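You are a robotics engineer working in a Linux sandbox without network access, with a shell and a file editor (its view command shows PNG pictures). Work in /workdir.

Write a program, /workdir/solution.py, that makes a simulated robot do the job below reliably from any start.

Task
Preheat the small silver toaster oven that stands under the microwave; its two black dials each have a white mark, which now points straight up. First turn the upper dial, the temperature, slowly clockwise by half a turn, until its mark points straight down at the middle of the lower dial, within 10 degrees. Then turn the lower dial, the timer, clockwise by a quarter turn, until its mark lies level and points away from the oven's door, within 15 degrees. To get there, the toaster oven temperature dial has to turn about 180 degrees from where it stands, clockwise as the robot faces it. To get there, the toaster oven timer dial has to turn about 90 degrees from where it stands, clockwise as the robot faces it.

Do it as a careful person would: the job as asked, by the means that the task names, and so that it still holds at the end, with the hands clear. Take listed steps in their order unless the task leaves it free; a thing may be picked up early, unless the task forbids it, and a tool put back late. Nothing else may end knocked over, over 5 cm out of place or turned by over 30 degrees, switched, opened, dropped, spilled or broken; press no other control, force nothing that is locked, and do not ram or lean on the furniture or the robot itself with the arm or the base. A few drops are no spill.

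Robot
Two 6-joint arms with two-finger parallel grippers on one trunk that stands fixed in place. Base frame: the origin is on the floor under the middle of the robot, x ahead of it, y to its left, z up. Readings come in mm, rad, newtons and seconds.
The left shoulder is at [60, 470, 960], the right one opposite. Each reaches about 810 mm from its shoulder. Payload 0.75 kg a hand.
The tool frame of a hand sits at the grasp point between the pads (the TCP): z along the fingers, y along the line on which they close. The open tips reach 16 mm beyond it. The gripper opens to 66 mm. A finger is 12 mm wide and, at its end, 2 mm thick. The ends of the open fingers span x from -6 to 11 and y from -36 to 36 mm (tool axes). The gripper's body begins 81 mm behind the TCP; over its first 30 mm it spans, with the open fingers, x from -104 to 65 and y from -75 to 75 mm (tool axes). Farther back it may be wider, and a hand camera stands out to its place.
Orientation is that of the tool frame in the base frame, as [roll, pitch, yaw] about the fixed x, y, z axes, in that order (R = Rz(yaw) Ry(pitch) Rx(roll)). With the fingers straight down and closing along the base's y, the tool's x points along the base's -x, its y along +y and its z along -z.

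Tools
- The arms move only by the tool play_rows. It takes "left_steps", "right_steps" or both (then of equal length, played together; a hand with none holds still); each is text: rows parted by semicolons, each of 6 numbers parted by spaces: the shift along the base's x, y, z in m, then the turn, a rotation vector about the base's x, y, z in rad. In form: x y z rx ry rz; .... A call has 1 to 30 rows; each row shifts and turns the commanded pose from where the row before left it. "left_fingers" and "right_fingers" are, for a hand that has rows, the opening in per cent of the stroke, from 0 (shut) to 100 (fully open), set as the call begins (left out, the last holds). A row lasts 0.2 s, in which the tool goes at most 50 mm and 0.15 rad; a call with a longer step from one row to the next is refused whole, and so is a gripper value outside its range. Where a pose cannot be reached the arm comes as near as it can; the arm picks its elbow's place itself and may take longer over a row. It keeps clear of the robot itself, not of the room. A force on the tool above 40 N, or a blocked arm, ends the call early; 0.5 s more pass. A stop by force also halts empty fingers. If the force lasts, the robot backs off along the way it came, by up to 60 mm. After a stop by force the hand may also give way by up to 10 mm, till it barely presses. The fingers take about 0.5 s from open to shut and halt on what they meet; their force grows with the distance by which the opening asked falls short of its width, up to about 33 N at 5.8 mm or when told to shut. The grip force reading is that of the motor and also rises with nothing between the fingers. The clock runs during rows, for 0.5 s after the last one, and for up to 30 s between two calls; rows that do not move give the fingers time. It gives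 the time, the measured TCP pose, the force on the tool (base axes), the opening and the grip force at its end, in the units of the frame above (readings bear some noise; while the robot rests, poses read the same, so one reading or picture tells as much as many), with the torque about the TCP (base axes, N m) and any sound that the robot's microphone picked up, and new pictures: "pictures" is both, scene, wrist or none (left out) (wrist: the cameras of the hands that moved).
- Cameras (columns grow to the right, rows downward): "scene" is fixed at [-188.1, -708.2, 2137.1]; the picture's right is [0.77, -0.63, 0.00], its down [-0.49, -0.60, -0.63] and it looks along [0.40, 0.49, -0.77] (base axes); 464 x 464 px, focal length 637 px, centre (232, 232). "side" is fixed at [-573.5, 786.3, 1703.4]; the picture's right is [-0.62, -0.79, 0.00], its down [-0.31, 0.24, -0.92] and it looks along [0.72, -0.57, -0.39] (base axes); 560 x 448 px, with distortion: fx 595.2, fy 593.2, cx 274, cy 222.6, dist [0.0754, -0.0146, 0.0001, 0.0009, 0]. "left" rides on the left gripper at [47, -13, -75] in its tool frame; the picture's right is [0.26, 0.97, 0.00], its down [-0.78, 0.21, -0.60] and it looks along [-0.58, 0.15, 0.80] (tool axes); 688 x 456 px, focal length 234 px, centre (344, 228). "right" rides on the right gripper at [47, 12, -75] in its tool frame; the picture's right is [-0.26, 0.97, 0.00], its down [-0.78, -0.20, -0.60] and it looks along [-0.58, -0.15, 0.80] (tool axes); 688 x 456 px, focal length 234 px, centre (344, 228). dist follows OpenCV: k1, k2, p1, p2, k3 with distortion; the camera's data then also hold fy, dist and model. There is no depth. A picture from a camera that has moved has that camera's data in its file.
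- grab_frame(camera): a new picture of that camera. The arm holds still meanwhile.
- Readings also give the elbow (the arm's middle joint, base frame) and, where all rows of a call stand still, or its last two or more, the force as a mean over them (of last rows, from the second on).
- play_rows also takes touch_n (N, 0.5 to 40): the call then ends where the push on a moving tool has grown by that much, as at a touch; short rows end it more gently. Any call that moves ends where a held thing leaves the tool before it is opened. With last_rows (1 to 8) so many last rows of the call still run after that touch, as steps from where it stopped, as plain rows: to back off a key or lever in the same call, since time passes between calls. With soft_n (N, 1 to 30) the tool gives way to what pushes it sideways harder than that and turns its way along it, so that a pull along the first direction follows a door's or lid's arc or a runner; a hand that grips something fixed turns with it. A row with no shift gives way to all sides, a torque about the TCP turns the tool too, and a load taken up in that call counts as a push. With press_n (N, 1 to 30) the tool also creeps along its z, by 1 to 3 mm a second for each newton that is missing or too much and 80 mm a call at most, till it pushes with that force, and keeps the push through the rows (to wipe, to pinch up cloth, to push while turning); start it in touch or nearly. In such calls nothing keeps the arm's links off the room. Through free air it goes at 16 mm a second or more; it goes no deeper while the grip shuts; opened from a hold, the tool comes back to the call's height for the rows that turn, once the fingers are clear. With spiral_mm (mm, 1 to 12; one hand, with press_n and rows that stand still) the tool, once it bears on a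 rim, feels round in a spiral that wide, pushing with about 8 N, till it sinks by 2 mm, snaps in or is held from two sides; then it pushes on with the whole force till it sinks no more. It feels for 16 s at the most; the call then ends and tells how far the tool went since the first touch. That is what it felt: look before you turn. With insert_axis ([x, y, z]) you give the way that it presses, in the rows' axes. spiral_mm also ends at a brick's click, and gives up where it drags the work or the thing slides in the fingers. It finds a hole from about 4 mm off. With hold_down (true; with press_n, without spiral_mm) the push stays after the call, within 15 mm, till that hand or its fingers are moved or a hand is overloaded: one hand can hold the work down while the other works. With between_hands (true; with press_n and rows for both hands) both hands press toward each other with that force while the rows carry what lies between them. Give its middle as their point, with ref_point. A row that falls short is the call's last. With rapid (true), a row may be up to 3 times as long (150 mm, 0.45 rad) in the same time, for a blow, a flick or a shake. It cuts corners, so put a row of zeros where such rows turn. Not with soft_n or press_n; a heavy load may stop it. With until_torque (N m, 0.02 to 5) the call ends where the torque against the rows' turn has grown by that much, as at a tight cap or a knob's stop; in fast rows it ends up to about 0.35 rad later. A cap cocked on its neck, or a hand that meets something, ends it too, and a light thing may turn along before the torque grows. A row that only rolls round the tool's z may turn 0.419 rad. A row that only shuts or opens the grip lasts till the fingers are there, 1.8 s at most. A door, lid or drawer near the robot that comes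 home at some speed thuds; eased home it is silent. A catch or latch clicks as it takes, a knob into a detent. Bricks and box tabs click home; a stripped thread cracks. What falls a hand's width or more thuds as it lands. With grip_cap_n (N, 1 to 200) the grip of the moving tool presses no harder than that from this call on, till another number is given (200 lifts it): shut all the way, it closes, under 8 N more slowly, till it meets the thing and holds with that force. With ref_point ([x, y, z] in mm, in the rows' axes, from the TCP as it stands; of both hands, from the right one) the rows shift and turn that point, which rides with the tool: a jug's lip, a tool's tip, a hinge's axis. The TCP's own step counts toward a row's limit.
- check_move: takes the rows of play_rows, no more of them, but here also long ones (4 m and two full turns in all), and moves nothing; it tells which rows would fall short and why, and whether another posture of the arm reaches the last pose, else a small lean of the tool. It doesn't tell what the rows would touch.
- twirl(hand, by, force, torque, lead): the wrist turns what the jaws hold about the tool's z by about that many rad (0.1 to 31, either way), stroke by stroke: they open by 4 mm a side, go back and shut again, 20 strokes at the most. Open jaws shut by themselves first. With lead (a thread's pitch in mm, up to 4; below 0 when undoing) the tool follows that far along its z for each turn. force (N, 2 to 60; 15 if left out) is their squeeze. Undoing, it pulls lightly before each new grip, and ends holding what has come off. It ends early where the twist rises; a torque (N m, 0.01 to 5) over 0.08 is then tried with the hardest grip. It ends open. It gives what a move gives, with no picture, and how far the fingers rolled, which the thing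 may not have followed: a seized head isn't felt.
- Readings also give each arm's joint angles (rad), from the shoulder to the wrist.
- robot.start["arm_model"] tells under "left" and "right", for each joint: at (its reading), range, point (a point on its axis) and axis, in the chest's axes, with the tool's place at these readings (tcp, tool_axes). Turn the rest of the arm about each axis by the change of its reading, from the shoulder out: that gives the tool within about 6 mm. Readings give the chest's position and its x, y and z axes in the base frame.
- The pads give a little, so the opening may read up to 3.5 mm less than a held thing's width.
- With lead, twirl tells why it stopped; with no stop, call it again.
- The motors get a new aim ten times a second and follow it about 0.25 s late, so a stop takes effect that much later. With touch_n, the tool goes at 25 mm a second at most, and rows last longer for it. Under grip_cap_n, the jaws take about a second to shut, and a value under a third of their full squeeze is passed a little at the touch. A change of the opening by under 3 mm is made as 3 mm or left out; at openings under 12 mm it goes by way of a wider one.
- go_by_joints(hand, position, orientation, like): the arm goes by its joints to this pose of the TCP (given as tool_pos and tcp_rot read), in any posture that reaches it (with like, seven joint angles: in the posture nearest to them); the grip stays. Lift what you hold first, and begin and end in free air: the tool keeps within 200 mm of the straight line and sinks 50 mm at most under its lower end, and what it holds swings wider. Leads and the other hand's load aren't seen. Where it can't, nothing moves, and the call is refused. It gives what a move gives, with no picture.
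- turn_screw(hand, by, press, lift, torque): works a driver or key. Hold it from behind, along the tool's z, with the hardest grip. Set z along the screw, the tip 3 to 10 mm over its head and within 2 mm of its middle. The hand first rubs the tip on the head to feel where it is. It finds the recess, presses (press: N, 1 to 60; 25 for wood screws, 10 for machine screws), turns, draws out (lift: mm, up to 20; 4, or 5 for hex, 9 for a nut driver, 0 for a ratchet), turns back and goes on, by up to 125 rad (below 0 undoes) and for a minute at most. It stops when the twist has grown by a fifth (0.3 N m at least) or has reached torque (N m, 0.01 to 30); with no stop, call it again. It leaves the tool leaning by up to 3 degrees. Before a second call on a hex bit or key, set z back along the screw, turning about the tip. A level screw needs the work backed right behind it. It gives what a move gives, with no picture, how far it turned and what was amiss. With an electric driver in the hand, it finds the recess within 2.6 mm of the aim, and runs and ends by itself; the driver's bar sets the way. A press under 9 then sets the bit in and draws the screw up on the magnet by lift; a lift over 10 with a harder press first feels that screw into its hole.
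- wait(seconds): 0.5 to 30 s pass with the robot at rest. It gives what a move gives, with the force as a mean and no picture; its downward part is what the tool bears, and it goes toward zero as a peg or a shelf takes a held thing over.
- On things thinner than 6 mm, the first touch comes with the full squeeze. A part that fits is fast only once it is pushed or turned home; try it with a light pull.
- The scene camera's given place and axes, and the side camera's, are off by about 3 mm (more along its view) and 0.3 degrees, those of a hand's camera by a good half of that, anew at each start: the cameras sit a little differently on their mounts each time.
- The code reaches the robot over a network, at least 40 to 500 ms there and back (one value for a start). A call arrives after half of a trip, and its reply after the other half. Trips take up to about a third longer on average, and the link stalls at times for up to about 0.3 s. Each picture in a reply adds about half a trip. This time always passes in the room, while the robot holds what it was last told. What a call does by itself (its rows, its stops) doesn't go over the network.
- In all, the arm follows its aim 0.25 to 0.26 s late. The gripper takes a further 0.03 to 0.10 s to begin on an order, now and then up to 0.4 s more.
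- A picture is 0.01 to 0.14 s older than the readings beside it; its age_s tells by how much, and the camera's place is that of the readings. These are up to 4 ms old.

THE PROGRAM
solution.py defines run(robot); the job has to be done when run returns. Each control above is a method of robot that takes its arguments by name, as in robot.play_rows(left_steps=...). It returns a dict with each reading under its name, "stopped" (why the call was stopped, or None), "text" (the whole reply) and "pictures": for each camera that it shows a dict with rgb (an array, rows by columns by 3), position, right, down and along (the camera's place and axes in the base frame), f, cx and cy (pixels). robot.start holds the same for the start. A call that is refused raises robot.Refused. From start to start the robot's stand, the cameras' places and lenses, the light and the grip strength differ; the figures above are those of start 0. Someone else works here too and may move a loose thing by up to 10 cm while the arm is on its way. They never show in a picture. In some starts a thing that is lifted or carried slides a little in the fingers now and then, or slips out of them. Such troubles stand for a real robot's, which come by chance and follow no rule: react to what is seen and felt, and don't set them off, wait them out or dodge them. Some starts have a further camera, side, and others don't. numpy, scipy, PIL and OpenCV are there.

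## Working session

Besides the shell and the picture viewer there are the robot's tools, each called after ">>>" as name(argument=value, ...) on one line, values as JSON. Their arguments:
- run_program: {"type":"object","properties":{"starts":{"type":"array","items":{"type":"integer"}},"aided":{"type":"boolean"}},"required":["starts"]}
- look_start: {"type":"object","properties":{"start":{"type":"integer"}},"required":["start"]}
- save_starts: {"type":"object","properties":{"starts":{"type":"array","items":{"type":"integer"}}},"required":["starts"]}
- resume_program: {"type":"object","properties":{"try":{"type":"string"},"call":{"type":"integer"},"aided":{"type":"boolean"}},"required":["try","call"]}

Start 0 reads:
time: 0.0
left_tool_pos: [299.8, 469.8, 1158.3]
left_tcp_rot: [3.14, -0.007, -3.142]
left_wrist_force: [-0.5, -0.4, -0.6]
left_torque: [-0.01, -0.08, -0.02]
left_opening: 65.9
left_finger_force: 0.0
left_joint angles: [0.002, -0.337, 0.0, 1.585, -0.002, 1.901, 0.002]
left_elbow: [16.8, 470.0, 1262.9]
right_tool_pos: [300.3, -470.4, 1158.4]
right_tcp_rot: [3.141, -0.007, 3.136]
right_wrist_force: [-0.2, -0.2, 0.2]
right_torque: [-0.02, -0.06, 0.03]
right_opening: 65.9
right_finger_force: 0.1
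right_joint angles: [0.0, -0.337, 0.0, 1.583, 0.0, 1.901, 0.003]
right_elbow: [16.9, -469.9, 1263.0]
chest position: [0.1, 0.1, 960.0]
chest axes: [[1.0, 0.0, 0.0], [0.0, 1.0, 0.0], [0.0, 0.0, 1.0]]
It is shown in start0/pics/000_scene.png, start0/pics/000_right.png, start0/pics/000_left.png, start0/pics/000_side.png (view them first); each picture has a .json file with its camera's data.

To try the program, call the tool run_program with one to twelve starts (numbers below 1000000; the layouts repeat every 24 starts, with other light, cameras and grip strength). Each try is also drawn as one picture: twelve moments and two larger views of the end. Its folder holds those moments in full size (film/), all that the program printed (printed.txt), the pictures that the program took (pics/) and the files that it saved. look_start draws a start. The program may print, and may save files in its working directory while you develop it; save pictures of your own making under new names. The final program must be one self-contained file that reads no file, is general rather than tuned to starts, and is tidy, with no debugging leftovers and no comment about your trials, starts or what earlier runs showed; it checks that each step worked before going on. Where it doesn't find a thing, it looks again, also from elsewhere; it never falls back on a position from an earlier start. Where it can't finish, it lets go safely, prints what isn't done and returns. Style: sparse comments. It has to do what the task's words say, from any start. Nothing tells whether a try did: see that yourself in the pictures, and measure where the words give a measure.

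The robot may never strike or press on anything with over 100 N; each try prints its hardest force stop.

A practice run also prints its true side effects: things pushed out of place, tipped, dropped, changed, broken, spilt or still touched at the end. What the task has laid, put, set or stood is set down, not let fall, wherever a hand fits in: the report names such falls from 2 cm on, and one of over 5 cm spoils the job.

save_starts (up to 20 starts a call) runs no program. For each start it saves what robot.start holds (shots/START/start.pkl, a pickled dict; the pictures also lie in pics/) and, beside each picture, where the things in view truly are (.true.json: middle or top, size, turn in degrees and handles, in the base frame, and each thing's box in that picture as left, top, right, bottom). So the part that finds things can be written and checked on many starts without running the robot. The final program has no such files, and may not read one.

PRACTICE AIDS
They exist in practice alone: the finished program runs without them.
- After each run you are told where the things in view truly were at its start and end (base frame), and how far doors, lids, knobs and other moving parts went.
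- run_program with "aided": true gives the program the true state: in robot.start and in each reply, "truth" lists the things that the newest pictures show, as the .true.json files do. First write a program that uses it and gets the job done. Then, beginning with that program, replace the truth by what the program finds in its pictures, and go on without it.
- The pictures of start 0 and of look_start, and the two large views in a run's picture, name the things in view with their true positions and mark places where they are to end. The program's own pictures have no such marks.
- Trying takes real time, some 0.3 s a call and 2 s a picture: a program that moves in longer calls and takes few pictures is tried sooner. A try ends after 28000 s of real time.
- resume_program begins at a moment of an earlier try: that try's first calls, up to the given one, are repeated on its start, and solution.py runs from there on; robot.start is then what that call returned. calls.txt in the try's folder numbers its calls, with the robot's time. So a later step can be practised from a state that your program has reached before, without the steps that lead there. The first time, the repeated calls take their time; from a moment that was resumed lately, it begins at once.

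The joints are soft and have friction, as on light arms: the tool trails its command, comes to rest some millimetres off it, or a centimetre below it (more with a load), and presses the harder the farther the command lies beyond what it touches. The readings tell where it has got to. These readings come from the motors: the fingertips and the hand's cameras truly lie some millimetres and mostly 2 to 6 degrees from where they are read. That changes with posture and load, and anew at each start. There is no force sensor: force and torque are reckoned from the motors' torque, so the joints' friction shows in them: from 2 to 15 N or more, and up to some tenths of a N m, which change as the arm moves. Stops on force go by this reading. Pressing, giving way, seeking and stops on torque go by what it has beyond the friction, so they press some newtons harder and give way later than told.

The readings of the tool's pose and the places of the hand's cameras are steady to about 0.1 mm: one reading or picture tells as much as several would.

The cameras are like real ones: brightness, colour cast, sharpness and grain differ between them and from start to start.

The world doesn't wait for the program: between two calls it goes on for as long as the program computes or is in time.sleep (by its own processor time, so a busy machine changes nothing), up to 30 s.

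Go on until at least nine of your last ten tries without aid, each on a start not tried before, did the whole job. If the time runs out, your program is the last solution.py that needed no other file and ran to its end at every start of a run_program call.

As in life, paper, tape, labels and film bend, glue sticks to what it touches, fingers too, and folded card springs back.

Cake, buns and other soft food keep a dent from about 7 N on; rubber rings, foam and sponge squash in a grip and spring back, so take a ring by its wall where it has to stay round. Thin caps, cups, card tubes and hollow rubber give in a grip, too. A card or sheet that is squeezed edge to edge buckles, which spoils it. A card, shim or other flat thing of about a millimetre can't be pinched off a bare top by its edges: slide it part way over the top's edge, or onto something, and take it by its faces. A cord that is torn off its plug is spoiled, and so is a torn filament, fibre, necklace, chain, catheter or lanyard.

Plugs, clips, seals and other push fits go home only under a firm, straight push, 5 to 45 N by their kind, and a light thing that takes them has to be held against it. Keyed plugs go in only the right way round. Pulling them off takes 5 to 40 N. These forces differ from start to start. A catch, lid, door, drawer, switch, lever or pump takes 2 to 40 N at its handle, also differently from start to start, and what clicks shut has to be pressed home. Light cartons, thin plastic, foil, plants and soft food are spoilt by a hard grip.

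```bash
cd /workdir; ls -laR . | head -50; cat start0/pics/*.json; nproc; python3 -c "import numpy, scipy, cv2; print(numpy.__version__, scipy.__version__, cv2.__version__)"
```

```text
.:
total 16
drwxr-xr-x  4 agent agent 4096 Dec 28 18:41 .
drwxr-xr-x 22 root  root  4096 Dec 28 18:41 ..
drwxr-xr-x  2 agent agent 4096 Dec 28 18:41 pics
drwxr-xr-x  3 agent agent 4096 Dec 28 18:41 start0

./pics:
total 8
drwxr-xr-x 2 agent agent 4096 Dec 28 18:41 .
drwxr-xr-x 4 agent agent 4096 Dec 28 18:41 ..

./start0:
total 12
drwxr-xr-x 3 agent agent 4096 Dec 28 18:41 .
drwxr-xr-x 4 agent agent 4096 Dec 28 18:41 ..
drwxr-xr-x 2 agent agent 4096 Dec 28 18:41 pics

./start0/pics:
total 1532
drwxr-xr-x 2 agent agent   4096 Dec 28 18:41 .
drwxr-xr-x 3 agent agent   4096 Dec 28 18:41 ..
-rw-r--r-- 1 agent agent    194 Jan  1  1970 000_left.json
-rw-r--r-- 1 agent agent 426200 Jan  1  1970 000_left.png
-rw-r--r-- 1 agent agent    199 Jan  1  1970 000_right.json
-rw-r--r-- 1 agent agent 411609 Jan  1  1970 000_right.png
-rw-r--r-- 1 agent agent    197 Jan  1  1970 000_scene.json
-rw-r--r-- 1 agent agent 341141 Jan  1  1970 000_scene.png
-rw-r--r-- 1 agent agent    275 Jan  1  1970 000_side.json
-rw-r--r-- 1 agent agent 352405 Jan  1  1970 000_side.png
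{"position": [253.3, 457.7, 1233.8], "right": [-0.2559, 0.9667, 0.0015], "down": [0.7794, 0.2054, 0.5919], "along": [0.572, 0.1526, -0.806], "f": 234.4, "cx": 344.0, "cy": 228.0, "age_s": 0.026}{"position": [254.0, -457.3, 1234.9], "right": [0.2612, 0.9653, -0.0036], "down": [0.7784, -0.2084, 0.5922], "along": [0.5709, -0.1575, -0.8058], "f": 234.4, "cx": 344.0, "cy": 228.0, "age_s": 0.032}{"position": [-188.1, -708.2, 2137.1], "right": [0.7736, -0.6337, 0.0], "down": [-0.4901, -0.5983, -0.634], "along": [0.4017, 0.4904, -0.7734], "f": 637.4, "cx": 232.0, "cy": 232.0, "age_s": 0.114}{"position": [-573.5, 786.3, 1703.4], "right": [-0.6184, -0.7859, 0.0], "down": [-0.3099, 0.2439, -0.919], "along": [0.7222, -0.5682, -0.3944], "f": 595.2, "cx": 274.0, "cy": 222.6, "fy": 593.2, "dist": [0.0754, -0.0146, 0.0001, 0.0009, 0], "model": "radial", "age_s": 0.115}2
2.3.5 1.16.1 4.12.0
```

View /workdir/start0/pics/000_scene.png

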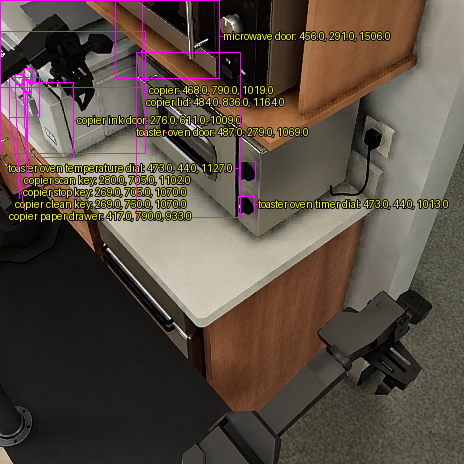

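View /workdir/start0/pics/000_right.png

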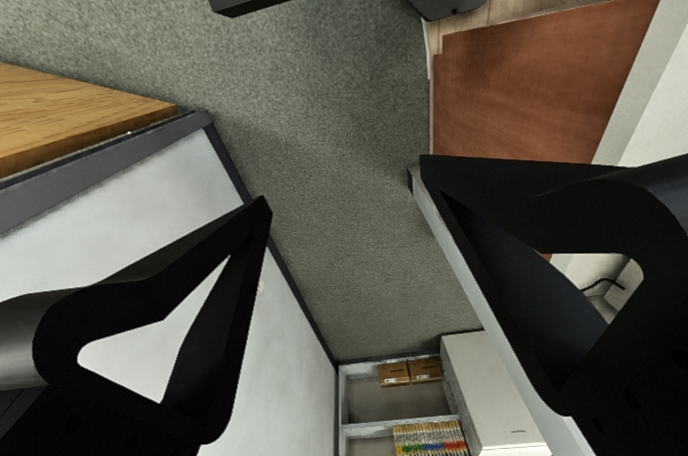

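View /workdir/start0/pics/000_left.png

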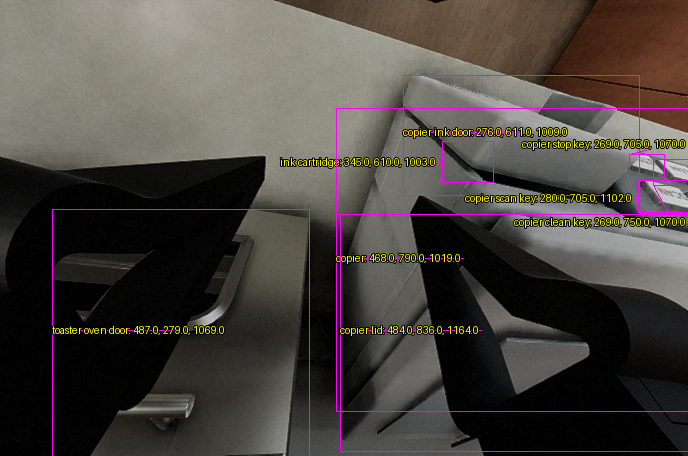

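View /workdir/start0/pics/000_side.png

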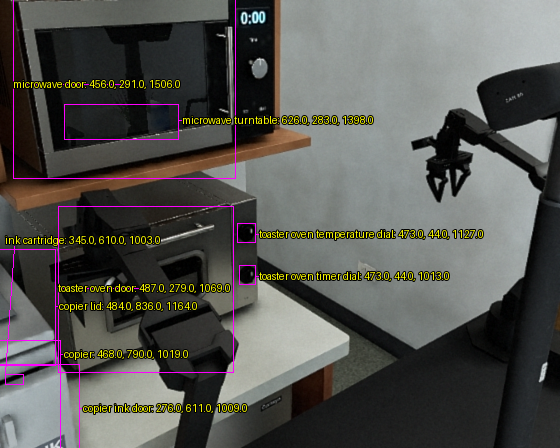

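>>> save_starts(starts=[0,1,2,3,4,5,6,7,8,9,10,11,12,13,14,15,16,17,18,19])

```text
shots/0: start.pkl, pics/000_scene.true.json, pics/000_right.true.json, pics/000_left.true.json, pics/000_side.true.json
shots/1: start.pkl, pics/000_scene.true.json, pics/000_right.true.json, pics/000_left.true.json, pics/000_side.true.json
shots/2: start.pkl, pics/000_scene.true.json, pics/000_right.true.json, pics/000_left.true.json, pics/000_side.true.json
shots/3: start.pkl, pics/000_scene.true.json, pics/000_right.true.json, pics/000_left.true.json, pics/000_side.true.json
shots/4: start.pkl, pics/000_scene.true.json, pics/000_right.true.json, pics/000_left.true.json, pics/000_side.true.json
shots/5: start.pkl, pics/000_scene.true.json, pics/000_right.true.json, pics/000_left.true.json, pics/000_side.true.json
shots/6: start.pkl, pics/000_scene.true.json, pics/000_right.true.json, pics/000_left.true.json, pics/000_side.true.json
shots/7: start.pkl, pics/000_scene.true.json, pics/000_right.true.json, pics/000_left.true.json, pics/000_side.true.json
shots/8: start.pkl, pics/000_scene.true.json, pics/000_right.true.json, pics/000_left.true.json, pics/000_side.true.json
shots/9: start.pkl, pics/000_scene.true.json, pics/000_right.true.json, pics/000_left.true.json, pics/000_side.true.json
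shots/10: start.pkl, pics/000_scene.true.json, pics/000_right.true.json, pics/000_left.true.json, pics/000_side.true.json
shots/11: start.pkl, pics/000_scene.true.json, pics/000_right.true.json, pics/000_left.true.json, pics/000_side.true.json
shots/12: start.pkl, pics/000_scene.true.json, pics/000_right.true.json, pics/000_left.true.json, pics/000_side.true.json
shots/13: start.pkl, pics/000_scene.true.json, pics/000_right.true.json, pics/000_left.true.json, pics/000_side.true.json
shots/14: start.pkl, pics/000_scene.true.json, pics/000_right.true.json, pics/000_left.true.json, pics/000_side.true.json
shots/15: start.pkl, pics/000_scene.true.json, pics/000_right.true.json, pics/000_left.true.json, pics/000_side.true.json
shots/16: start.pkl, pics/000_scene.true.json, pics/000_right.true.json, pics/000_left.true.json, pics/000_side.true.json
shots/17: start.pkl, pics/000_scene.true.json, pics/000_right.true.json, pics/000_left.true.json, pics/000_side.true.json
shots/18: start.pkl, pics/000_scene.true.json, pics/000_right.true.json, pics/000_left.true.json, pics/000_side.true.json
shots/19: start.pkl, pics/000_scene.true.json, pics/000_right.true.json, pics/000_left.true.json, pics/000_side.true.json
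```

>>> save_starts(starts=[20,21,22,23,24,25,26,27,28,29,30,31,32,33,34,35,36,37,38,39])

```text
shots/20: start.pkl, pics/000_scene.true.json, pics/000_right.true.json, pics/000_left.true.json, pics/000_side.true.json
shots/21: start.pkl, pics/000_scene.true.json, pics/000_right.true.json, pics/000_left.true.json, pics/000_side.true.json
shots/22: start.pkl, pics/000_scene.true.json, pics/000_right.true.json, pics/000_left.true.json, pics/000_side.true.json
shots/23: start.pkl, pics/000_scene.true.json, pics/000_right.true.json, pics/000_left.true.json, pics/000_side.true.json
shots/24: start.pkl, pics/000_scene.true.json, pics/000_right.true.json, pics/000_left.true.json, pics/000_side.true.json
shots/25: start.pkl, pics/000_scene.true.json, pics/000_right.true.json, pics/000_left.true.json, pics/000_side.true.json
shots/26: start.pkl, pics/000_scene.true.json, pics/000_right.true.json, pics/000_left.true.json, pics/000_side.true.json
shots/27: start.pkl, pics/000_scene.true.json, pics/000_right.true.json, pics/000_left.true.json, pics/000_side.true.json
shots/28: start.pkl, pics/000_scene.true.json, pics/000_right.true.json, pics/000_left.true.json, pics/000_side.true.json
shots/29: start.pkl, pics/000_scene.true.json, pics/000_right.true.json, pics/000_left.true.json, pics/000_side.true.json
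shots/30: start.pkl, pics/000_scene.true.json, pics/000_right.true.json, pics/000_left.true.json, pics/000_side.true.json
shots/31: start.pkl, pics/000_scene.true.json, pics/000_right.true.json, pics/000_left.true.json, pics/000_side.true.json
shots/32: start.pkl, pics/000_scene.true.json, pics/000_right.true.json, pics/000_left.true.json, pics/000_side.true.json
shots/33: start.pkl, pics/000_scene.true.json, pics/000_right.true.json, pics/000_left.true.json, pics/000_side.true.json
shots/34: start.pkl, pics/000_scene.true.json, pics/000_right.true.json, pics/000_left.true.json, pics/000_side.true.json
shots/35: start.pkl, pics/000_scene.true.json, pics/000_right.true.json, pics/000_left.true.json, pics/000_side.true.json
shots/36: start.pkl, pics/000_scene.true.json, pics/000_right.true.json, pics/000_left.true.json, pics/000_side.true.json
shots/37: start.pkl, pics/000_scene.true.json, pics/000_right.true.json, pics/000_left.true.json, pics/000_side.true.json
shots/38: start.pkl, pics/000_scene.true.json, pics/000_right.true.json, pics/000_left.true.json, pics/000_side.true.json
shots/39: start.pkl, pics/000_scene.true.json, pics/000_right.true.json, pics/000_left.true.json, pics/000_side.true.json
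```

```bash
cd /workdir; cat shots/0/pics/000_scene.true.json; echo; python3 -c "
import pickle,json,numpy as np
s=pickle.load(open('shots/0/start.pkl','rb'))
for k,v in s.items():
    if k=='pictures':
        for c,p in v.items(): print(c,{a:(b if a!='rgb' else b.shape) for a,b in p.items()})
    else: print(k,v)
for i in range(40):
    s=pickle.load(open(f'shots/{i}/start.pkl','rb'))
    T={}
    for c in s['pictures']:
        t=json.load(open(f'shots/{i}/pics/000_{c}.true.json'))
        for th in (t if isinstance(t,list) else t.get('things',[])):
            if 'toaster' in th['name']: T.setdefault(th['name'],[]).append((c,th))
    print(i, list(s['pictures']), s['left_tool_pos'], s['right_tool_pos'],s['chest position'])
"

```

```text
{"time_s": 0.0, "things": [{"name": "toaster oven temperature dial", "centre": [473.0, 44.0, 1127.0], "handles": [[474.0, 44.0, 1127.0]], "moves": "turns", "axis": [1.0, 0.0, 0.0], "pivot": [483.0, 44.0, 1127.0], "now": 0.0, "shut_open": [0.0, 270.0], "box": [239, 161, 255, 181]}, {"name": "toaster oven timer dial", "centre": [473.0, 44.0, 1013.0], "handles": [[474.0, 44.0, 1013.0]], "moves": "turns", "axis": [1.0, 0.0, 0.0], "pivot": [483.0, 44.0, 1013.0], "now": 0.0, "shut_open": [0.0, 270.0], "box": [238, 196, 254, 215]}, {"name": "copier ink door", "centre": [276.0, 611.0, 1009.0], "handles": [[249.0, 654.0, 1040.0]], "moves": "turns", "axis": [0.0, 0.0, 1.0], "pivot": [259.0, 556.0, 955.0], "now": 0.0, "shut_open": [0.0, 105.0], "box": [27, 82, 73, 157]}, {"name": "ink cartridge", "centre": [345.0, 610.0, 1003.0], "size": [28.0, 80.0, 75.0], "yaw": -90.0, "tilt": 0, "foot_top_z": [965.0, 1040.0]}, {"name": "copier scan key", "centre": [280.0, 705.0, 1102.0], "handles": [[278.0, 705.0, 1103.0]], "moves": "slides", "axis": [0.94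, 0.0, -0.34], "now": -0.0, "shut_open": [0.0, 2.0], "box": [24, 68, 32, 80]}, {"name": "copier stop key", "centre": [269.0, 705.0, 1070.0], "handles": [[266.0, 705.0, 1071.0]], "moves": "slides", "axis": [0.94, 0.0, -0.34], "now": -0.0, "shut_open": [0.0, 2.0], "box": [23, 79, 31, 92]}, {"name": "toaster oven door", "centre": [487.0, 279.0, 1069.0], "handles": [[443.0, 283.0, 1183.0]], "moves": "turns", "axis": [0.0, -1.0, 0.0], "pivot": [487.0, 240.0, 927.0], "now": -0.0, "shut_open": [0.0, 88.0], "box": [136, 52, 240, 217]}, {"name": "copier clean key", "centre": [269.0, 750.0, 1070.0], "handles": [[266.0, 750.0, 1071.0]], "moves": "slides", "axis": [0.94, 0.0, -0.34], "now": -0.0, "shut_open": [0.0, 2.0], "box": [15, 74, 23, 84]}, {"name": "copier", "centre": [468.0, 790.0, 1019.0], "size": [470.0, 413.0, 228.0], "yaw": -90.0, "tilt": 0, "foot_top_z": [905.0, 1133.0], "box": [0, 31, 145, 153]}, {"name": "copier paper drawer", "centre": [417.0, 790.0, 933.0], "handles": [[272.0, 790.0, 950.0]], "moves": "slides", "axis": [-1.0, 0.0, 0.0], "now": 0.0, "shut_open": [0.0, 280.0], "box": [9, 77, 39, 117]}, {"name": "copier lid", "centre": [484.0, 836.0, 1164.0], "handles": [[285.0, 790.0, 1149.0]], "moves": "turns", "axis": [0.0, 1.0, 0.0], "pivot": [670.0, 790.0, 1138.0], "now": -0.0, "shut_open": [0.0, 43.0], "box": [0, 0, 142, 87]}, {"name": "microwave door", "centre": [456.0, 291.0, 1506.0], "handles": [[404.0, 126.0, 1506.0]], "moves": "turns", "axis": [0.0, 0.0, -1.0], "pivot": [442.0, 483.0, 1500.0], "now": 0.0, "shut_open": [0.0, 100.0], "box": [115, 0, 219, 78]}, {"name": "microwave turntable", "centre": [626.0, 283.0, 1398.0], "moves": "turns", "axis": [0.0, 0.0, 1.0], "pivot": [626.0, 283.0, 1390.0], "now": 0.0, "shut_open": [0.0, 90.0]}]}
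stopped None
text time: 0.0
left_tool_pos: [299.8, 469.8, 1158.3]
left_tcp_rot: [3.14, -0.007, -3.142]
left_wrist_force: [-0.5, -0.4, -0.6]
left_torque: [-0.01, -0.08, -0.02]
left_opening: 65.9
left_finger_force: 0.0
left_joint angles: [0.002, -0.337, 0.0, 1.585, -0.002, 1.901, 0.002]
left_elbow: [16.8, 470.0, 1262.9]
right_tool_pos: [300.3, -470.4, 1158.4]
right_tcp_rot: [3.141, -0.007, 3.136]
right_wrist_force: [-0.2, -0.2, 0.2]
right_torque: [-0.02, -0.06, 0.03]
right_opening: 65.9
right_finger_force: 0.1
right_joint angles: [0.0, -0.337, 0.0, 1.583, 0.0, 1.901, 0.003]
right_elbow: [16.9, -469.9, 1263.0]
chest position: [0.1, 0.1, 960.0]
chest axes: [[1.0, 0.0, 0.0], [0.0, 1.0, 0.0], [0.0, 0.0, 1.0]]
time 0.0
left_tool_pos [299.8, 469.8, 1158.3]
left_tcp_rot [3.14, -0.007, -3.142]
left_wrist_force [-0.5, -0.4, -0.6]
left_torque [-0.01, -0.08, -0.02]
left_opening 65.9
left_finger_force 0.0
left_joint angles [0.002, -0.337, 0.0, 1.585, -0.002, 1.901, 0.002]
left_elbow [16.8, 470.0, 1262.9]
right_tool_pos [300.3, -470.4, 1158.4]
right_tcp_rot [3.141, -0.007, 3.136]
right_wrist_force [-0.2, -0.2, 0.2]
right_torque [-0.02, -0.06, 0.03]
right_opening 65.9
right_finger_force 0.1
right_joint angles [0.0, -0.337, 0.0, 1.583, 0.0, 1.901, 0.003]
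right_elbow [16.9, -469.9, 1263.0]
chest position [0.1, 0.1, 960.0]
chest axes [[1.0, 0.0, 0.0], [0.0, 1.0, 0.0], [0.0, 0.0, 1.0]]
scene {'position': array([-188.1, -708.2, 2137.1]), 'right': array([ 0.7736, -0.6337,  0.    ]), 'down': array([-0.4901, -0.5983, -0.634 ]), 'along': array([ 0.4017,  0.4904, -0.7734]), 'f': 637.4, 'cx': 232.0, 'cy': 232.0, 'age_s': 0.114, 'rgb': (464, 464, 3)}
right {'position': array([ 254. , -457.3, 1234.9]), 'right': array([ 0.2612,  0.9653, -0.0036]), 'down': array([ 0.7784, -0.2084,  0.5922]), 'along': array([ 0.5709, -0.1575, -0.8058]), 'f': 234.4, 'cx': 344.0, 'cy': 228.0, 'age_s': 0.032, 'rgb': (456, 688, 3)}
left {'position': array([ 253.3,  457.7, 1233.8]), 'right': array([-0.2559,  0.9667,  0.0015]), 'down': array([0.7794, 0.2054, 0.5919]), 'along': array([ 0.572 ,  0.1526, -0.806 ]), 'f': 234.4, 'cx': 344.0, 'cy': 228.0, 'age_s': 0.026, 'rgb': (456, 688, 3)}
side {'position': array([-573.5,  786.3, 1703.4]), 'right': array([-0.6184, -0.7859,  0.    ]), 'down': array([-0.3099,  0.2439, -0.919 ]), 'along': array([ 0.7222, -0.5682, -0.3944]), 'f': 595.2, 'cx': 274.0, 'cy': 222.6, 'fy': 593.2, 'dist': array([ 0.0754, -0.0146,  0.0001,  0.0009,  0.    ]), 'model': 'radial', 'age_s': 0.115, 'rgb': (448, 560, 3)}
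arm_model {'left': {'at': [0.00175, -0.33685, 0.0, 1.58476, -0.00157, 1.90101, 0.00105], 'range': [[-3.05433, 3.05433], [-1.81514, 1.22173], [0.0, 0.0], [0.03491, 3.10669], [-3.05433, 3.05433], [-1.8326, 2.19911], [-3.05433, 3.05433]], 'point': [[60.0, 470.0, -48.1], [60.0, 470.0, 0.0], [60.0, 470.0, 0.0], [17.0, 470.1, 302.8], [206.7, 469.7, 366.3], [301.5, 469.6, 398.0], [300.8, 469.7, 293.3]], 'axis': [[0.0, 0.0, -1.0], [0.0018, 1.0, 0.0], [0.0, 0.0, 0.0], [0.0018, 1.0, 0.0], [-0.9483, 0.0017, -0.3172], [0.0013, 1.0, 0.0014], [0.0075, -0.0015, 1.0]], 'slides': [False, False, False, False, False, False, False], 'tcp': [300.1, 469.9, 198.3], 'tool_axes': [[-1.0, -0.0006, 0.0067], [-0.0006, 1.0, 0.0015], [-0.0067, 0.0015, -1.0]]}, 'right': {'at': [-0.00035, -0.33615, 0.0, 1.58389, -0.00087, 1.90119, 0.00314], 'range': [[-3.05433, 3.05433], [-1.81514, 1.22173], [0.0, 0.0], [0.03491, 3.10669], [-3.05433, 3.05433], [-1.8326, 2.19911], [-3.05433, 3.05433]], 'point': [[60.0, -470.0, -48.0], [60.0, -470.0, 0.0], [60.0, -470.0, 0.0], [17.3, -470.0, 302.9], [206.9, -470.1, 366.3], [301.8, -470.1, 398.1], [301.0, -470.2, 293.3]], 'axis': [[0.0, 0.0, 1.0], [0.0004, 1.0, 0.0], [0.0, 0.0, 0.0], [0.0004, 1.0, 0.0], [0.9483, -0.0003, 0.3174], [0.0006, 1.0, -0.0008], [-0.0073, -0.0008, -1.0]], 'slides': [False, False, False, False, False, False, False], 'tcp': [300.4, -470.2, 198.3], 'tool_axes': [[-1.0, 0.0046, 0.0065], [0.0046, 1.0, -0.0008], [-0.0065, -0.0008, -1.0]]}}
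0 ['scene', 'right', 'left', 'side'] [299.8, 469.8, 1158.3] [300.3, -470.4, 1158.4] [0.1, 0.1, 960.0]
1 ['scene', 'right', 'left', 'side'] [300.2, 469.9, 1158.3] [300.3, -469.7, 1158.2] [0.1, -0.0, 960.0]
2 ['scene', 'right', 'left', 'side'] [300.1, 470.2, 1158.2] [300.6, -469.9, 1158.0] [0.1, -0.1, 960.0]
3 ['scene', 'right', 'left', 'side'] [300.4, 469.9, 1158.6] [300.2, -470.2, 1158.1] [-0.1, -0.0, 959.9]
4 ['scene', 'right', 'left', 'side'] [300.4, 470.1, 1158.3] [300.8, -470.5, 1157.9] [-0.0, 0.0, 959.9]
5 ['scene', 'right', 'left', 'side'] [300.6, 470.1, 1157.9] [300.5, -470.3, 1158.5] [0.1, 0.1, 960.0]
6 ['scene', 'right', 'left', 'side'] [300.4, 470.2, 1158.1] [300.3, -470.4, 1158.0] [-0.0, 0.0, 959.9]
7 ['scene', 'right', 'left', 'side'] [300.6, 470.2, 1157.6] [300.2, -470.2, 1158.8] [-0.0, -0.1, 960.0]
8 ['scene', 'right', 'left', 'side'] [300.3, 469.7, 1158.1] [300.4, -470.4, 1158.5] [0.1, 0.0, 959.9]
9 ['scene', 'right', 'left', 'side'] [300.3, 469.9, 1158.3] [300.4, -470.5, 1158.2] [-0.0, -0.1, 960.0]
10 ['scene', 'right', 'left', 'side'] [300.2, 469.7, 1157.7] [300.4, -470.2, 1158.1] [-0.0, 0.2, 960.1]
11 ['scene', 'right', 'left', 'side'] [300.3, 470.4, 1158.4] [300.6, -470.3, 1157.9] [-0.1, 0.1, 960.1]
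12 ['scene', 'right', 'left', 'side'] [300.3, 469.9, 1157.4] [300.4, -470.1, 1158.5] [-0.1, -0.0, 960.0]
13 ['scene', 'right', 'left', 'side'] [300.5, 470.2, 1158.7] [300.2, -470.5, 1158.2] [0.0, 0.0, 959.9]
14 ['scene', 'right', 'left', 'side'] [300.7, 469.3, 1158.0] [300.3, -470.0, 1158.2] [0.0, -0.0, 960.0]
15 ['scene', 'right', 'left', 'side'] [300.7, 470.3, 1158.0] [300.3, -469.9, 1158.2] [-0.1, -0.1, 960.2]
16 ['scene', 'right', 'left', 'side'] [300.4, 469.8, 1158.3] [300.6, -470.1, 1158.7] [-0.0, -0.1, 960.0]
17 ['scene', 'right', 'left', 'side'] [300.5, 469.8, 1158.3] [300.3, -470.0, 1158.6] [0.1, -0.1, 960.0]
18 ['scene', 'right', 'left', 'side'] [300.4, 470.6, 1157.5] [300.2, -470.7, 1158.4] [0.1, 0.1, 959.9]
19 ['scene', 'right', 'left', 'side'] [300.2, 470.2, 1158.6] [300.6, -470.4, 1158.5] [0.0, 0.1, 959.8]
20 ['scene', 'right', 'left', 'side'] [300.0, 470.0, 1158.1] [300.7, -469.6, 1158.5] [-0.1, 0.1, 959.9]
21 ['scene', 'right', 'left', 'side'] [300.1, 470.2, 1158.3] [300.3, -470.4, 1158.3] [-0.0, -0.0, 960.1]
22 ['scene', 'right', 'left', 'side'] [300.6, 469.9, 1157.7] [300.4, -470.5, 1158.3] [0.1, -0.1, 959.9]
23 ['scene', 'right', 'left', 'side'] [300.5, 469.5, 1158.2] [300.2, -470.2, 1158.5] [-0.0, -0.0, 960.1]
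24 ['scene', 'right', 'left', 'side'] [300.0, 469.8, 1158.2] [300.5, -470.2, 1158.4] [-0.0, 0.1, 960.1]
25 ['scene', 'right', 'left', 'side'] [300.4, 470.1, 1158.3] [300.3, -469.5, 1158.3] [0.0, 0.0, 960.1]
26 ['scene', 'right', 'left', 'side'] [300.3, 470.3, 1158.4] [300.8, -469.6, 1158.0] [-0.0, -0.1, 960.0]
27 ['scene', 'right', 'left', 'side'] [300.4, 470.0, 1158.6] [300.2, -470.3, 1158.1] [-0.1, 0.1, 959.9]
28 ['scene', 'right', 'left', 'side'] [300.5, 470.2, 1158.4] [300.9, -470.4, 1158.0] [0.1, -0.2, 959.9]
29 ['scene', 'right', 'left', 'side'] [300.6, 470.1, 1158.1] [300.3, -470.4, 1158.3] [0.1, -0.2, 960.0]
30 ['scene', 'right', 'left', 'side'] [300.1, 470.1, 1157.9] [300.4, -470.5, 1158.3] [-0.1, -0.2, 960.2]
31 ['scene', 'right', 'left', 'side'] [300.8, 470.4, 1157.9] [300.5, -470.3, 1158.7] [0.1, -0.2, 960.0]
32 ['scene', 'right', 'left', 'side'] [300.7, 469.7, 1158.4] [300.6, -470.5, 1158.5] [-0.1, 0.1, 960.0]
33 ['scene', 'right', 'left', 'side'] [300.1, 470.1, 1158.0] [300.3, -470.7, 1158.3] [-0.1, 0.1, 959.9]
34 ['scene', 'right', 'left', 'side'] [300.3, 469.7, 1157.8] [300.5, -470.1, 1158.5] [-0.1, 0.1, 960.0]
35 ['scene', 'right', 'left', 'side'] [300.4, 470.4, 1158.1] [300.6, -470.1, 1157.8] [-0.0, -0.0, 960.2]
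36 ['scene', 'right', 'left', 'side'] [300.4, 469.8, 1157.6] [300.5, -470.3, 1158.3] [-0.1, 0.1, 960.1]
37 ['scene', 'right', 'left', 'side'] [300.2, 469.9, 1158.5] [300.2, -470.6, 1158.3] [-0.1, -0.1, 960.0]
38 ['scene', 'right', 'left', 'side'] [300.7, 469.6, 1158.0] [300.4, -469.8, 1157.8] [0.0, 0.2, 959.9]
39 ['scene', 'right', 'left', 'side'] [300.8, 470.2, 1158.4] [300.1, -470.0, 1158.2] [0.3, 0.0, 959.8]
```

```bash
cd /workdir; python3 -c "
import pickle,json,numpy as np
from PIL import Image
for i in range(40):
    s=pickle.load(open(f'shots/{i}/start.pkl','rb'))
    T={}
    for c in s['pictures']:
        t=json.load(open(f'shots/{i}/pics/000_{c}.true.json'))
        for th in t['things']:
            if 'dial' in th['name'] : T.setdefault(th['name'][13:17],[]).append((c,th))
    print(i, [(k,v[0][1]['pivot'],v[0][1]['axis'],v[0][1]['now'],[(c,'box' in x) for c,x in v]) for k,v in T.items() if k=='temp'], T['time'][0][1]['pivot'] if 'time' in T else None, s['pictures']['scene']['position'], s['pictures']['scene']['f'], s['pictures']['side']['position'])
for cam in ['scene','side']:
  for b in range(2):
    ims=[pickle.load(open(f'shots/{i}/start.pkl','rb'))['pictures'][cam]['rgb'] for i in range(b*12,b*12+12)]
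    H=max(i.shape[0] for i in ims);W=max(i.shape[1] for i in ims)
    M=np.zeros((H*3,W*4,3),np.uint8)
    for k,im in enumerate(ims): M[k//4*H:k//4*H+im.shape[0],k%4*W:k%4*W+im.shape[1]]=im
    Image.fromarray(M).save(f'pics/m_{cam}{b}.png')
"

```

```text
0 [('temp', [483.0, 44.0, 1127.0], [1.0, 0.0, 0.0], 0.0, [('scene', True), ('right', False), ('left', False), ('side', True)])] [483.0, 44.0, 1013.0] [-188.1 -708.2 2137.1] 637.4 [-573.5  786.3 1703.4]
1 [('temp', [583.0, -6.0, 1127.0], [1.0, 0.0, 0.0], 0.0, [('scene', True), ('right', False), ('left', False), ('side', True)])] [583.0, -6.0, 1013.0] [  92.8  581.2 1860.3] 495.7 [ 535.1  905.6 1358.4]
2 [('temp', [533.0, 44.0, 1127.0], [1.0, 0.0, 0.0], 0.0, [('scene', True), ('right', False), ('left', False), ('side', True)])] [533.0, 44.0, 1013.0] [-267.5 -877.3 1890. ] 637.4 [ 470.5 -856.9 1511.7]
3 [('temp', [483.0, 44.0, 1127.0], [1.0, 0.0, 0.0], 0.0, [('scene', True), ('right', False), ('left', False), ('side', True)])] [483.0, 44.0, 1013.0] [-249.2  614.3 1628.8] 489.3 [ -98.1 -757.4 1547.1]
4 [('temp', [583.0, -6.0, 1127.0], [1.0, 0.0, 0.0], 0.0, [('scene', True), ('right', False), ('left', False), ('side', True)])] [583.0, -6.0, 1013.0] [-138.9 -501.3 1771.9] 637.4 [ 766.5 -795.9 1488.3]
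5 [('temp', [583.0, -6.0, 1127.0], [1.0, 0.0, 0.0], 0.0, [('scene', True), ('right', False), ('left', False), ('side', True)])] [583.0, -6.0, 1013.0] [ -61.  -579.3 1762.9] 568.6 [-156.7  682.5 1512.3]
6 [('temp', [483.0, 44.0, 1127.0], [1.0, 0.0, 0.0], 0.0, [('scene', True), ('right', False), ('left', False), ('side', True)])] [483.0, 44.0, 1013.0] [-179.   582.9 1727.6] 637.4 [ 490.  -876.1 1399.2]
7 [('temp', [583.0, -6.0, 1127.0], [1.0, 0.0, 0.0], 0.0, [('scene', True), ('right', False), ('left', False), ('side', True)])] [583.0, -6.0, 1013.0] [ 103.9  733.6 1687.6] 525.9 [ 657.3 -863.9 1410.7]
8 [('temp', [533.0, 44.0, 1127.0], [1.0, 0.0, 0.0], 0.0, [('scene', True), ('right', False), ('left', False), ('side', True)])] [533.0, 44.0, 1013.0] [  98.5  518.5 1920.3] 637.4 [ 533.1 -868.3 1439.2]
9 [('temp', [483.0, 44.0, 1127.0], [1.0, 0.0, 0.0], 0.0, [('scene', True), ('right', False), ('left', False), ('side', True)])] [483.0, 44.0, 1013.0] [-220.7 -588.4 1686.6] 496.1 [ 765.3 -749.2 1439.1]
10 [('temp', [583.0, -6.0, 1127.0], [1.0, 0.0, 0.0], 0.0, [('scene', True), ('right', False), ('left', False), ('side', True)])] [583.0, -6.0, 1013.0] [-216.3 -553.8 1632. ] 637.4 [ 747.3 -771.6 1567.1]
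11 [('temp', [583.0, -6.0, 1127.0], [1.0, 0.0, 0.0], 0.0, [('scene', True), ('right', False), ('left', False), ('side', True)])] [583.0, -6.0, 1013.0] [-143.6 -609.  1649. ] 510.4 [ 606.4 -872.7 1419.4]
12 [('temp', [483.0, 44.0, 1127.0], [1.0, 0.0, 0.0], 0.0, [('scene', True), ('right', False), ('left', False), ('side', True)])] [483.0, 44.0, 1013.0] [ -94.8 -587.5 1793.2] 571.6 [ 576.7 -807.7 1533.5]
13 [('temp', [583.0, -6.0, 1127.0], [1.0, 0.0, 0.0], 0.0, [('scene', True), ('right', False), ('left', False), ('side', True)])] [583.0, -6.0, 1013.0] [  49.4 -669.2 1743.2] 522.3 [ 677.6 -856.2 1410.9]
14 [('temp', [583.0, -6.0, 1127.0], [1.0, 0.0, 0.0], 0.0, [('scene', True), ('right', False), ('left', False), ('side', True)])] [583.0, -6.0, 1013.0] [  37.5 -530.  1875.5] 522.6 [-111.4  709.9 1531.9]
15 [('temp', [483.0, 44.0, 1127.0], [1.0, 0.0, 0.0], 0.0, [('scene', True), ('right', False), ('left', False), ('side', True)])] [483.0, 44.0, 1013.0] [-584.1  697.8 1800.7] 621.9 [ 547.4 -858.2 1421.4]
16 [('temp', [583.0, -6.0, 1127.0], [1.0, 0.0, 0.0], 0.0, [('scene', True), ('right', False), ('left', False), ('side', True)])] [583.0, -6.0, 1013.0] [-275.7  742.6 1999.7] 637.4 [ 482.   906.9 1386.7]
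17 [('temp', [533.0, 44.0, 1127.0], [1.0, 0.0, 0.0], 0.0, [('scene', True), ('right', False), ('left', False), ('side', True)])] [533.0, 44.0, 1013.0] [ 118.5 -673.8 1787.3] 492.8 [ 725.9 -825.5 1342.2]
18 [('temp', [583.0, -6.0, 1127.0], [1.0, 0.0, 0.0], 0.0, [('scene', True), ('right', False), ('left', False), ('side', True)])] [583.0, -6.0, 1013.0] [-267.4  870.1 1865.3] 637.4 [-177.5 -686.6 1461. ]
19 [('temp', [583.0, -6.0, 1127.0], [1.0, 0.0, 0.0], 0.0, [('scene', True), ('right', False), ('left', False), ('side', True)])] [583.0, -6.0, 1013.0] [ 115.7 -745.4 1673.8] 534.8 [ 831.1 -750.3 1511.9]
20 [('temp', [583.0, -6.0, 1127.0], [1.0, 0.0, 0.0], 0.0, [('scene', True), ('right', False), ('left', False), ('side', True)])] [583.0, -6.0, 1013.0] [-123.3  936.7 1902.4] 637.4 [ 681.3 -836.7 1478.3]
21 [('temp', [583.0, -6.0, 1127.0], [1.0, 0.0, 0.0], 0.0, [('scene', True), ('right', False), ('left', False), ('side', True)])] [583.0, -6.0, 1013.0] [ 153.5 -494.9 1944.7] 637.4 [ 612.9 -873.5 1419.4]
22 [('temp', [583.0, -6.0, 1127.0], [1.0, 0.0, 0.0], 0.0, [('scene', True), ('right', False), ('left', False), ('side', True)])] [583.0, -6.0, 1013.0] [-160.8 -537.2 1718.2] 637.4 [ 654.  -831.3 1514.2]
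23 [('temp', [533.0, 44.0, 1127.0], [1.0, 0.0, 0.0], 0.0, [('scene', True), ('right', False), ('left', False), ('side', True)])] [533.0, 44.0, 1013.0] [ -45.8  538.7 1840.6] 599.4 [ 676.5 -822.  1443. ]
24 [('temp', [483.0, 44.0, 1127.0], [1.0, 0.0, 0.0], 0.0, [('scene', True), ('right', False), ('left', False), ('side', True)])] [483.0, 44.0, 1013.0] [-119.8  678.3 1669.3] 586.2 [ 621.  -798.  1513.9]
25 [('temp', [583.0, -6.0, 1127.0], [1.0, 0.0, 0.0], 0.0, [('scene', True), ('right', False), ('left', False), ('side', True)])] [583.0, -6.0, 1013.0] [ 264.6  584.5 1909.8] 637.4 [ 568.9 -869.1 1473.4]
26 [('temp', [533.0, 44.0, 1127.0], [1.0, 0.0, 0.0], 0.0, [('scene', True), ('right', False), ('left', False), ('side', True)])] [533.0, 44.0, 1013.0] [ 197.8  634.2 1851.1] 637.4 [ 528.8 -869.8 1438.6]
27 [('temp', [483.0, 44.0, 1127.0], [1.0, 0.0, 0.0], 0.0, [('scene', True), ('right', False), ('left', False), ('side', True)])] [483.0, 44.0, 1013.0] [-217.1  585.2 1701.5] 546.7 [-141.7 -730.  1554.4]
28 [('temp', [583.0, -6.0, 1127.0], [1.0, 0.0, 0.0], 0.0, [('scene', True), ('right', False), ('left', False), ('side', True)])] [583.0, -6.0, 1013.0] [-304.3  777.7 1935.9] 637.4 [ 759.6 -831.6 1377.3]
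29 [('temp', [583.0, -6.0, 1127.0], [1.0, 0.0, 0.0], 0.0, [('scene', True), ('right', False), ('left', False), ('side', True)])] [583.0, -6.0, 1013.0] [-318.3 -702.8 1994.2] 637.4 [ 520.7 -856.2 1524.9]
30 [('temp', [483.0, 44.0, 1127.0], [1.0, 0.0, 0.0], 0.0, [('scene', True), ('right', False), ('left', False), ('side', True)])] [483.0, 44.0, 1013.0] [-343.6  503.  1630.6] 637.4 [ 635.8 -805.1 1479.5]
31 [('temp', [583.0, -6.0, 1127.0], [1.0, 0.0, 0.0], 0.0, [('scene', True), ('right', False), ('left', False), ('side', True)])] [583.0, -6.0, 1013.0] [  86.6 -667.4 1767.8] 510.3 [ 602.5 -890.9 1355. ]
32 [('temp', [533.0, 44.0, 1127.0], [1.0, 0.0, 0.0], 0.0, [('scene', True), ('right', False), ('left', False), ('side', True)])] [533.0, 44.0, 1013.0] [-117.5 -657.5 1654. ] 567.0 [ 542.1 -876.2 1400.6]
33 [('temp', [483.0, 44.0, 1127.0], [1.0, 0.0, 0.0], 0.0, [('scene', True), ('right', False), ('left', False), ('side', True)])] [483.0, 44.0, 1013.0] [ -83.6 -588.2 1797.5] 580.1 [-169.1  715.5 1552.1]
34 [('temp', [583.0, -6.0, 1127.0], [1.0, 0.0, 0.0], 0.0, [('scene', True), ('right', False), ('left', False), ('side', True)])] [583.0, -6.0, 1013.0] [  91.6 -714.4 1709.1] 524.7 [ 398.2  859.8 1554.5]
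35 [('temp', [583.0, -6.0, 1127.0], [1.0, 0.0, 0.0], 0.0, [('scene', True), ('right', False), ('left', False), ('side', True)])] [583.0, -6.0, 1013.0] [ 245.8  520.8 1951. ] 637.4 [ 284.  -842.3 1568.1]
36 [('temp', [483.0, 44.0, 1127.0], [1.0, 0.0, 0.0], 0.0, [('scene', True), ('right', False), ('left', False), ('side', True)])] [483.0, 44.0, 1013.0] [-185.4  870.  1996.4] 637.4 [ 620.  -809.6 1486.1]
37 [('temp', [583.0, -6.0, 1127.0], [1.0, 0.0, 0.0], 0.0, [('scene', True), ('right', False), ('left', False), ('side', True)])] [583.0, -6.0, 1013.0] [ 183.9  659.1 1816.7] 637.4 [-264.2 -596.3 1480.9]
38 [('temp', [583.0, -6.0, 1127.0], [1.0, 0.0, 0.0], 0.0, [('scene', True), ('right', False), ('left', False), ('side', True)])] [583.0, -6.0, 1013.0] [ 214.9 -728.9 1747.9] 637.4 [-118.6  707.5 1526. ]
39 [('temp', [483.0, 44.0, 1127.0], [1.0, 0.0, 0.0], 0.0, [('scene', True), ('right', False), ('left', False), ('side', True)])] [483.0, 44.0, 1013.0] [ -17.9  707.5 1698.1] 599.3 [ 565.2 -839.1 1467.1]
```

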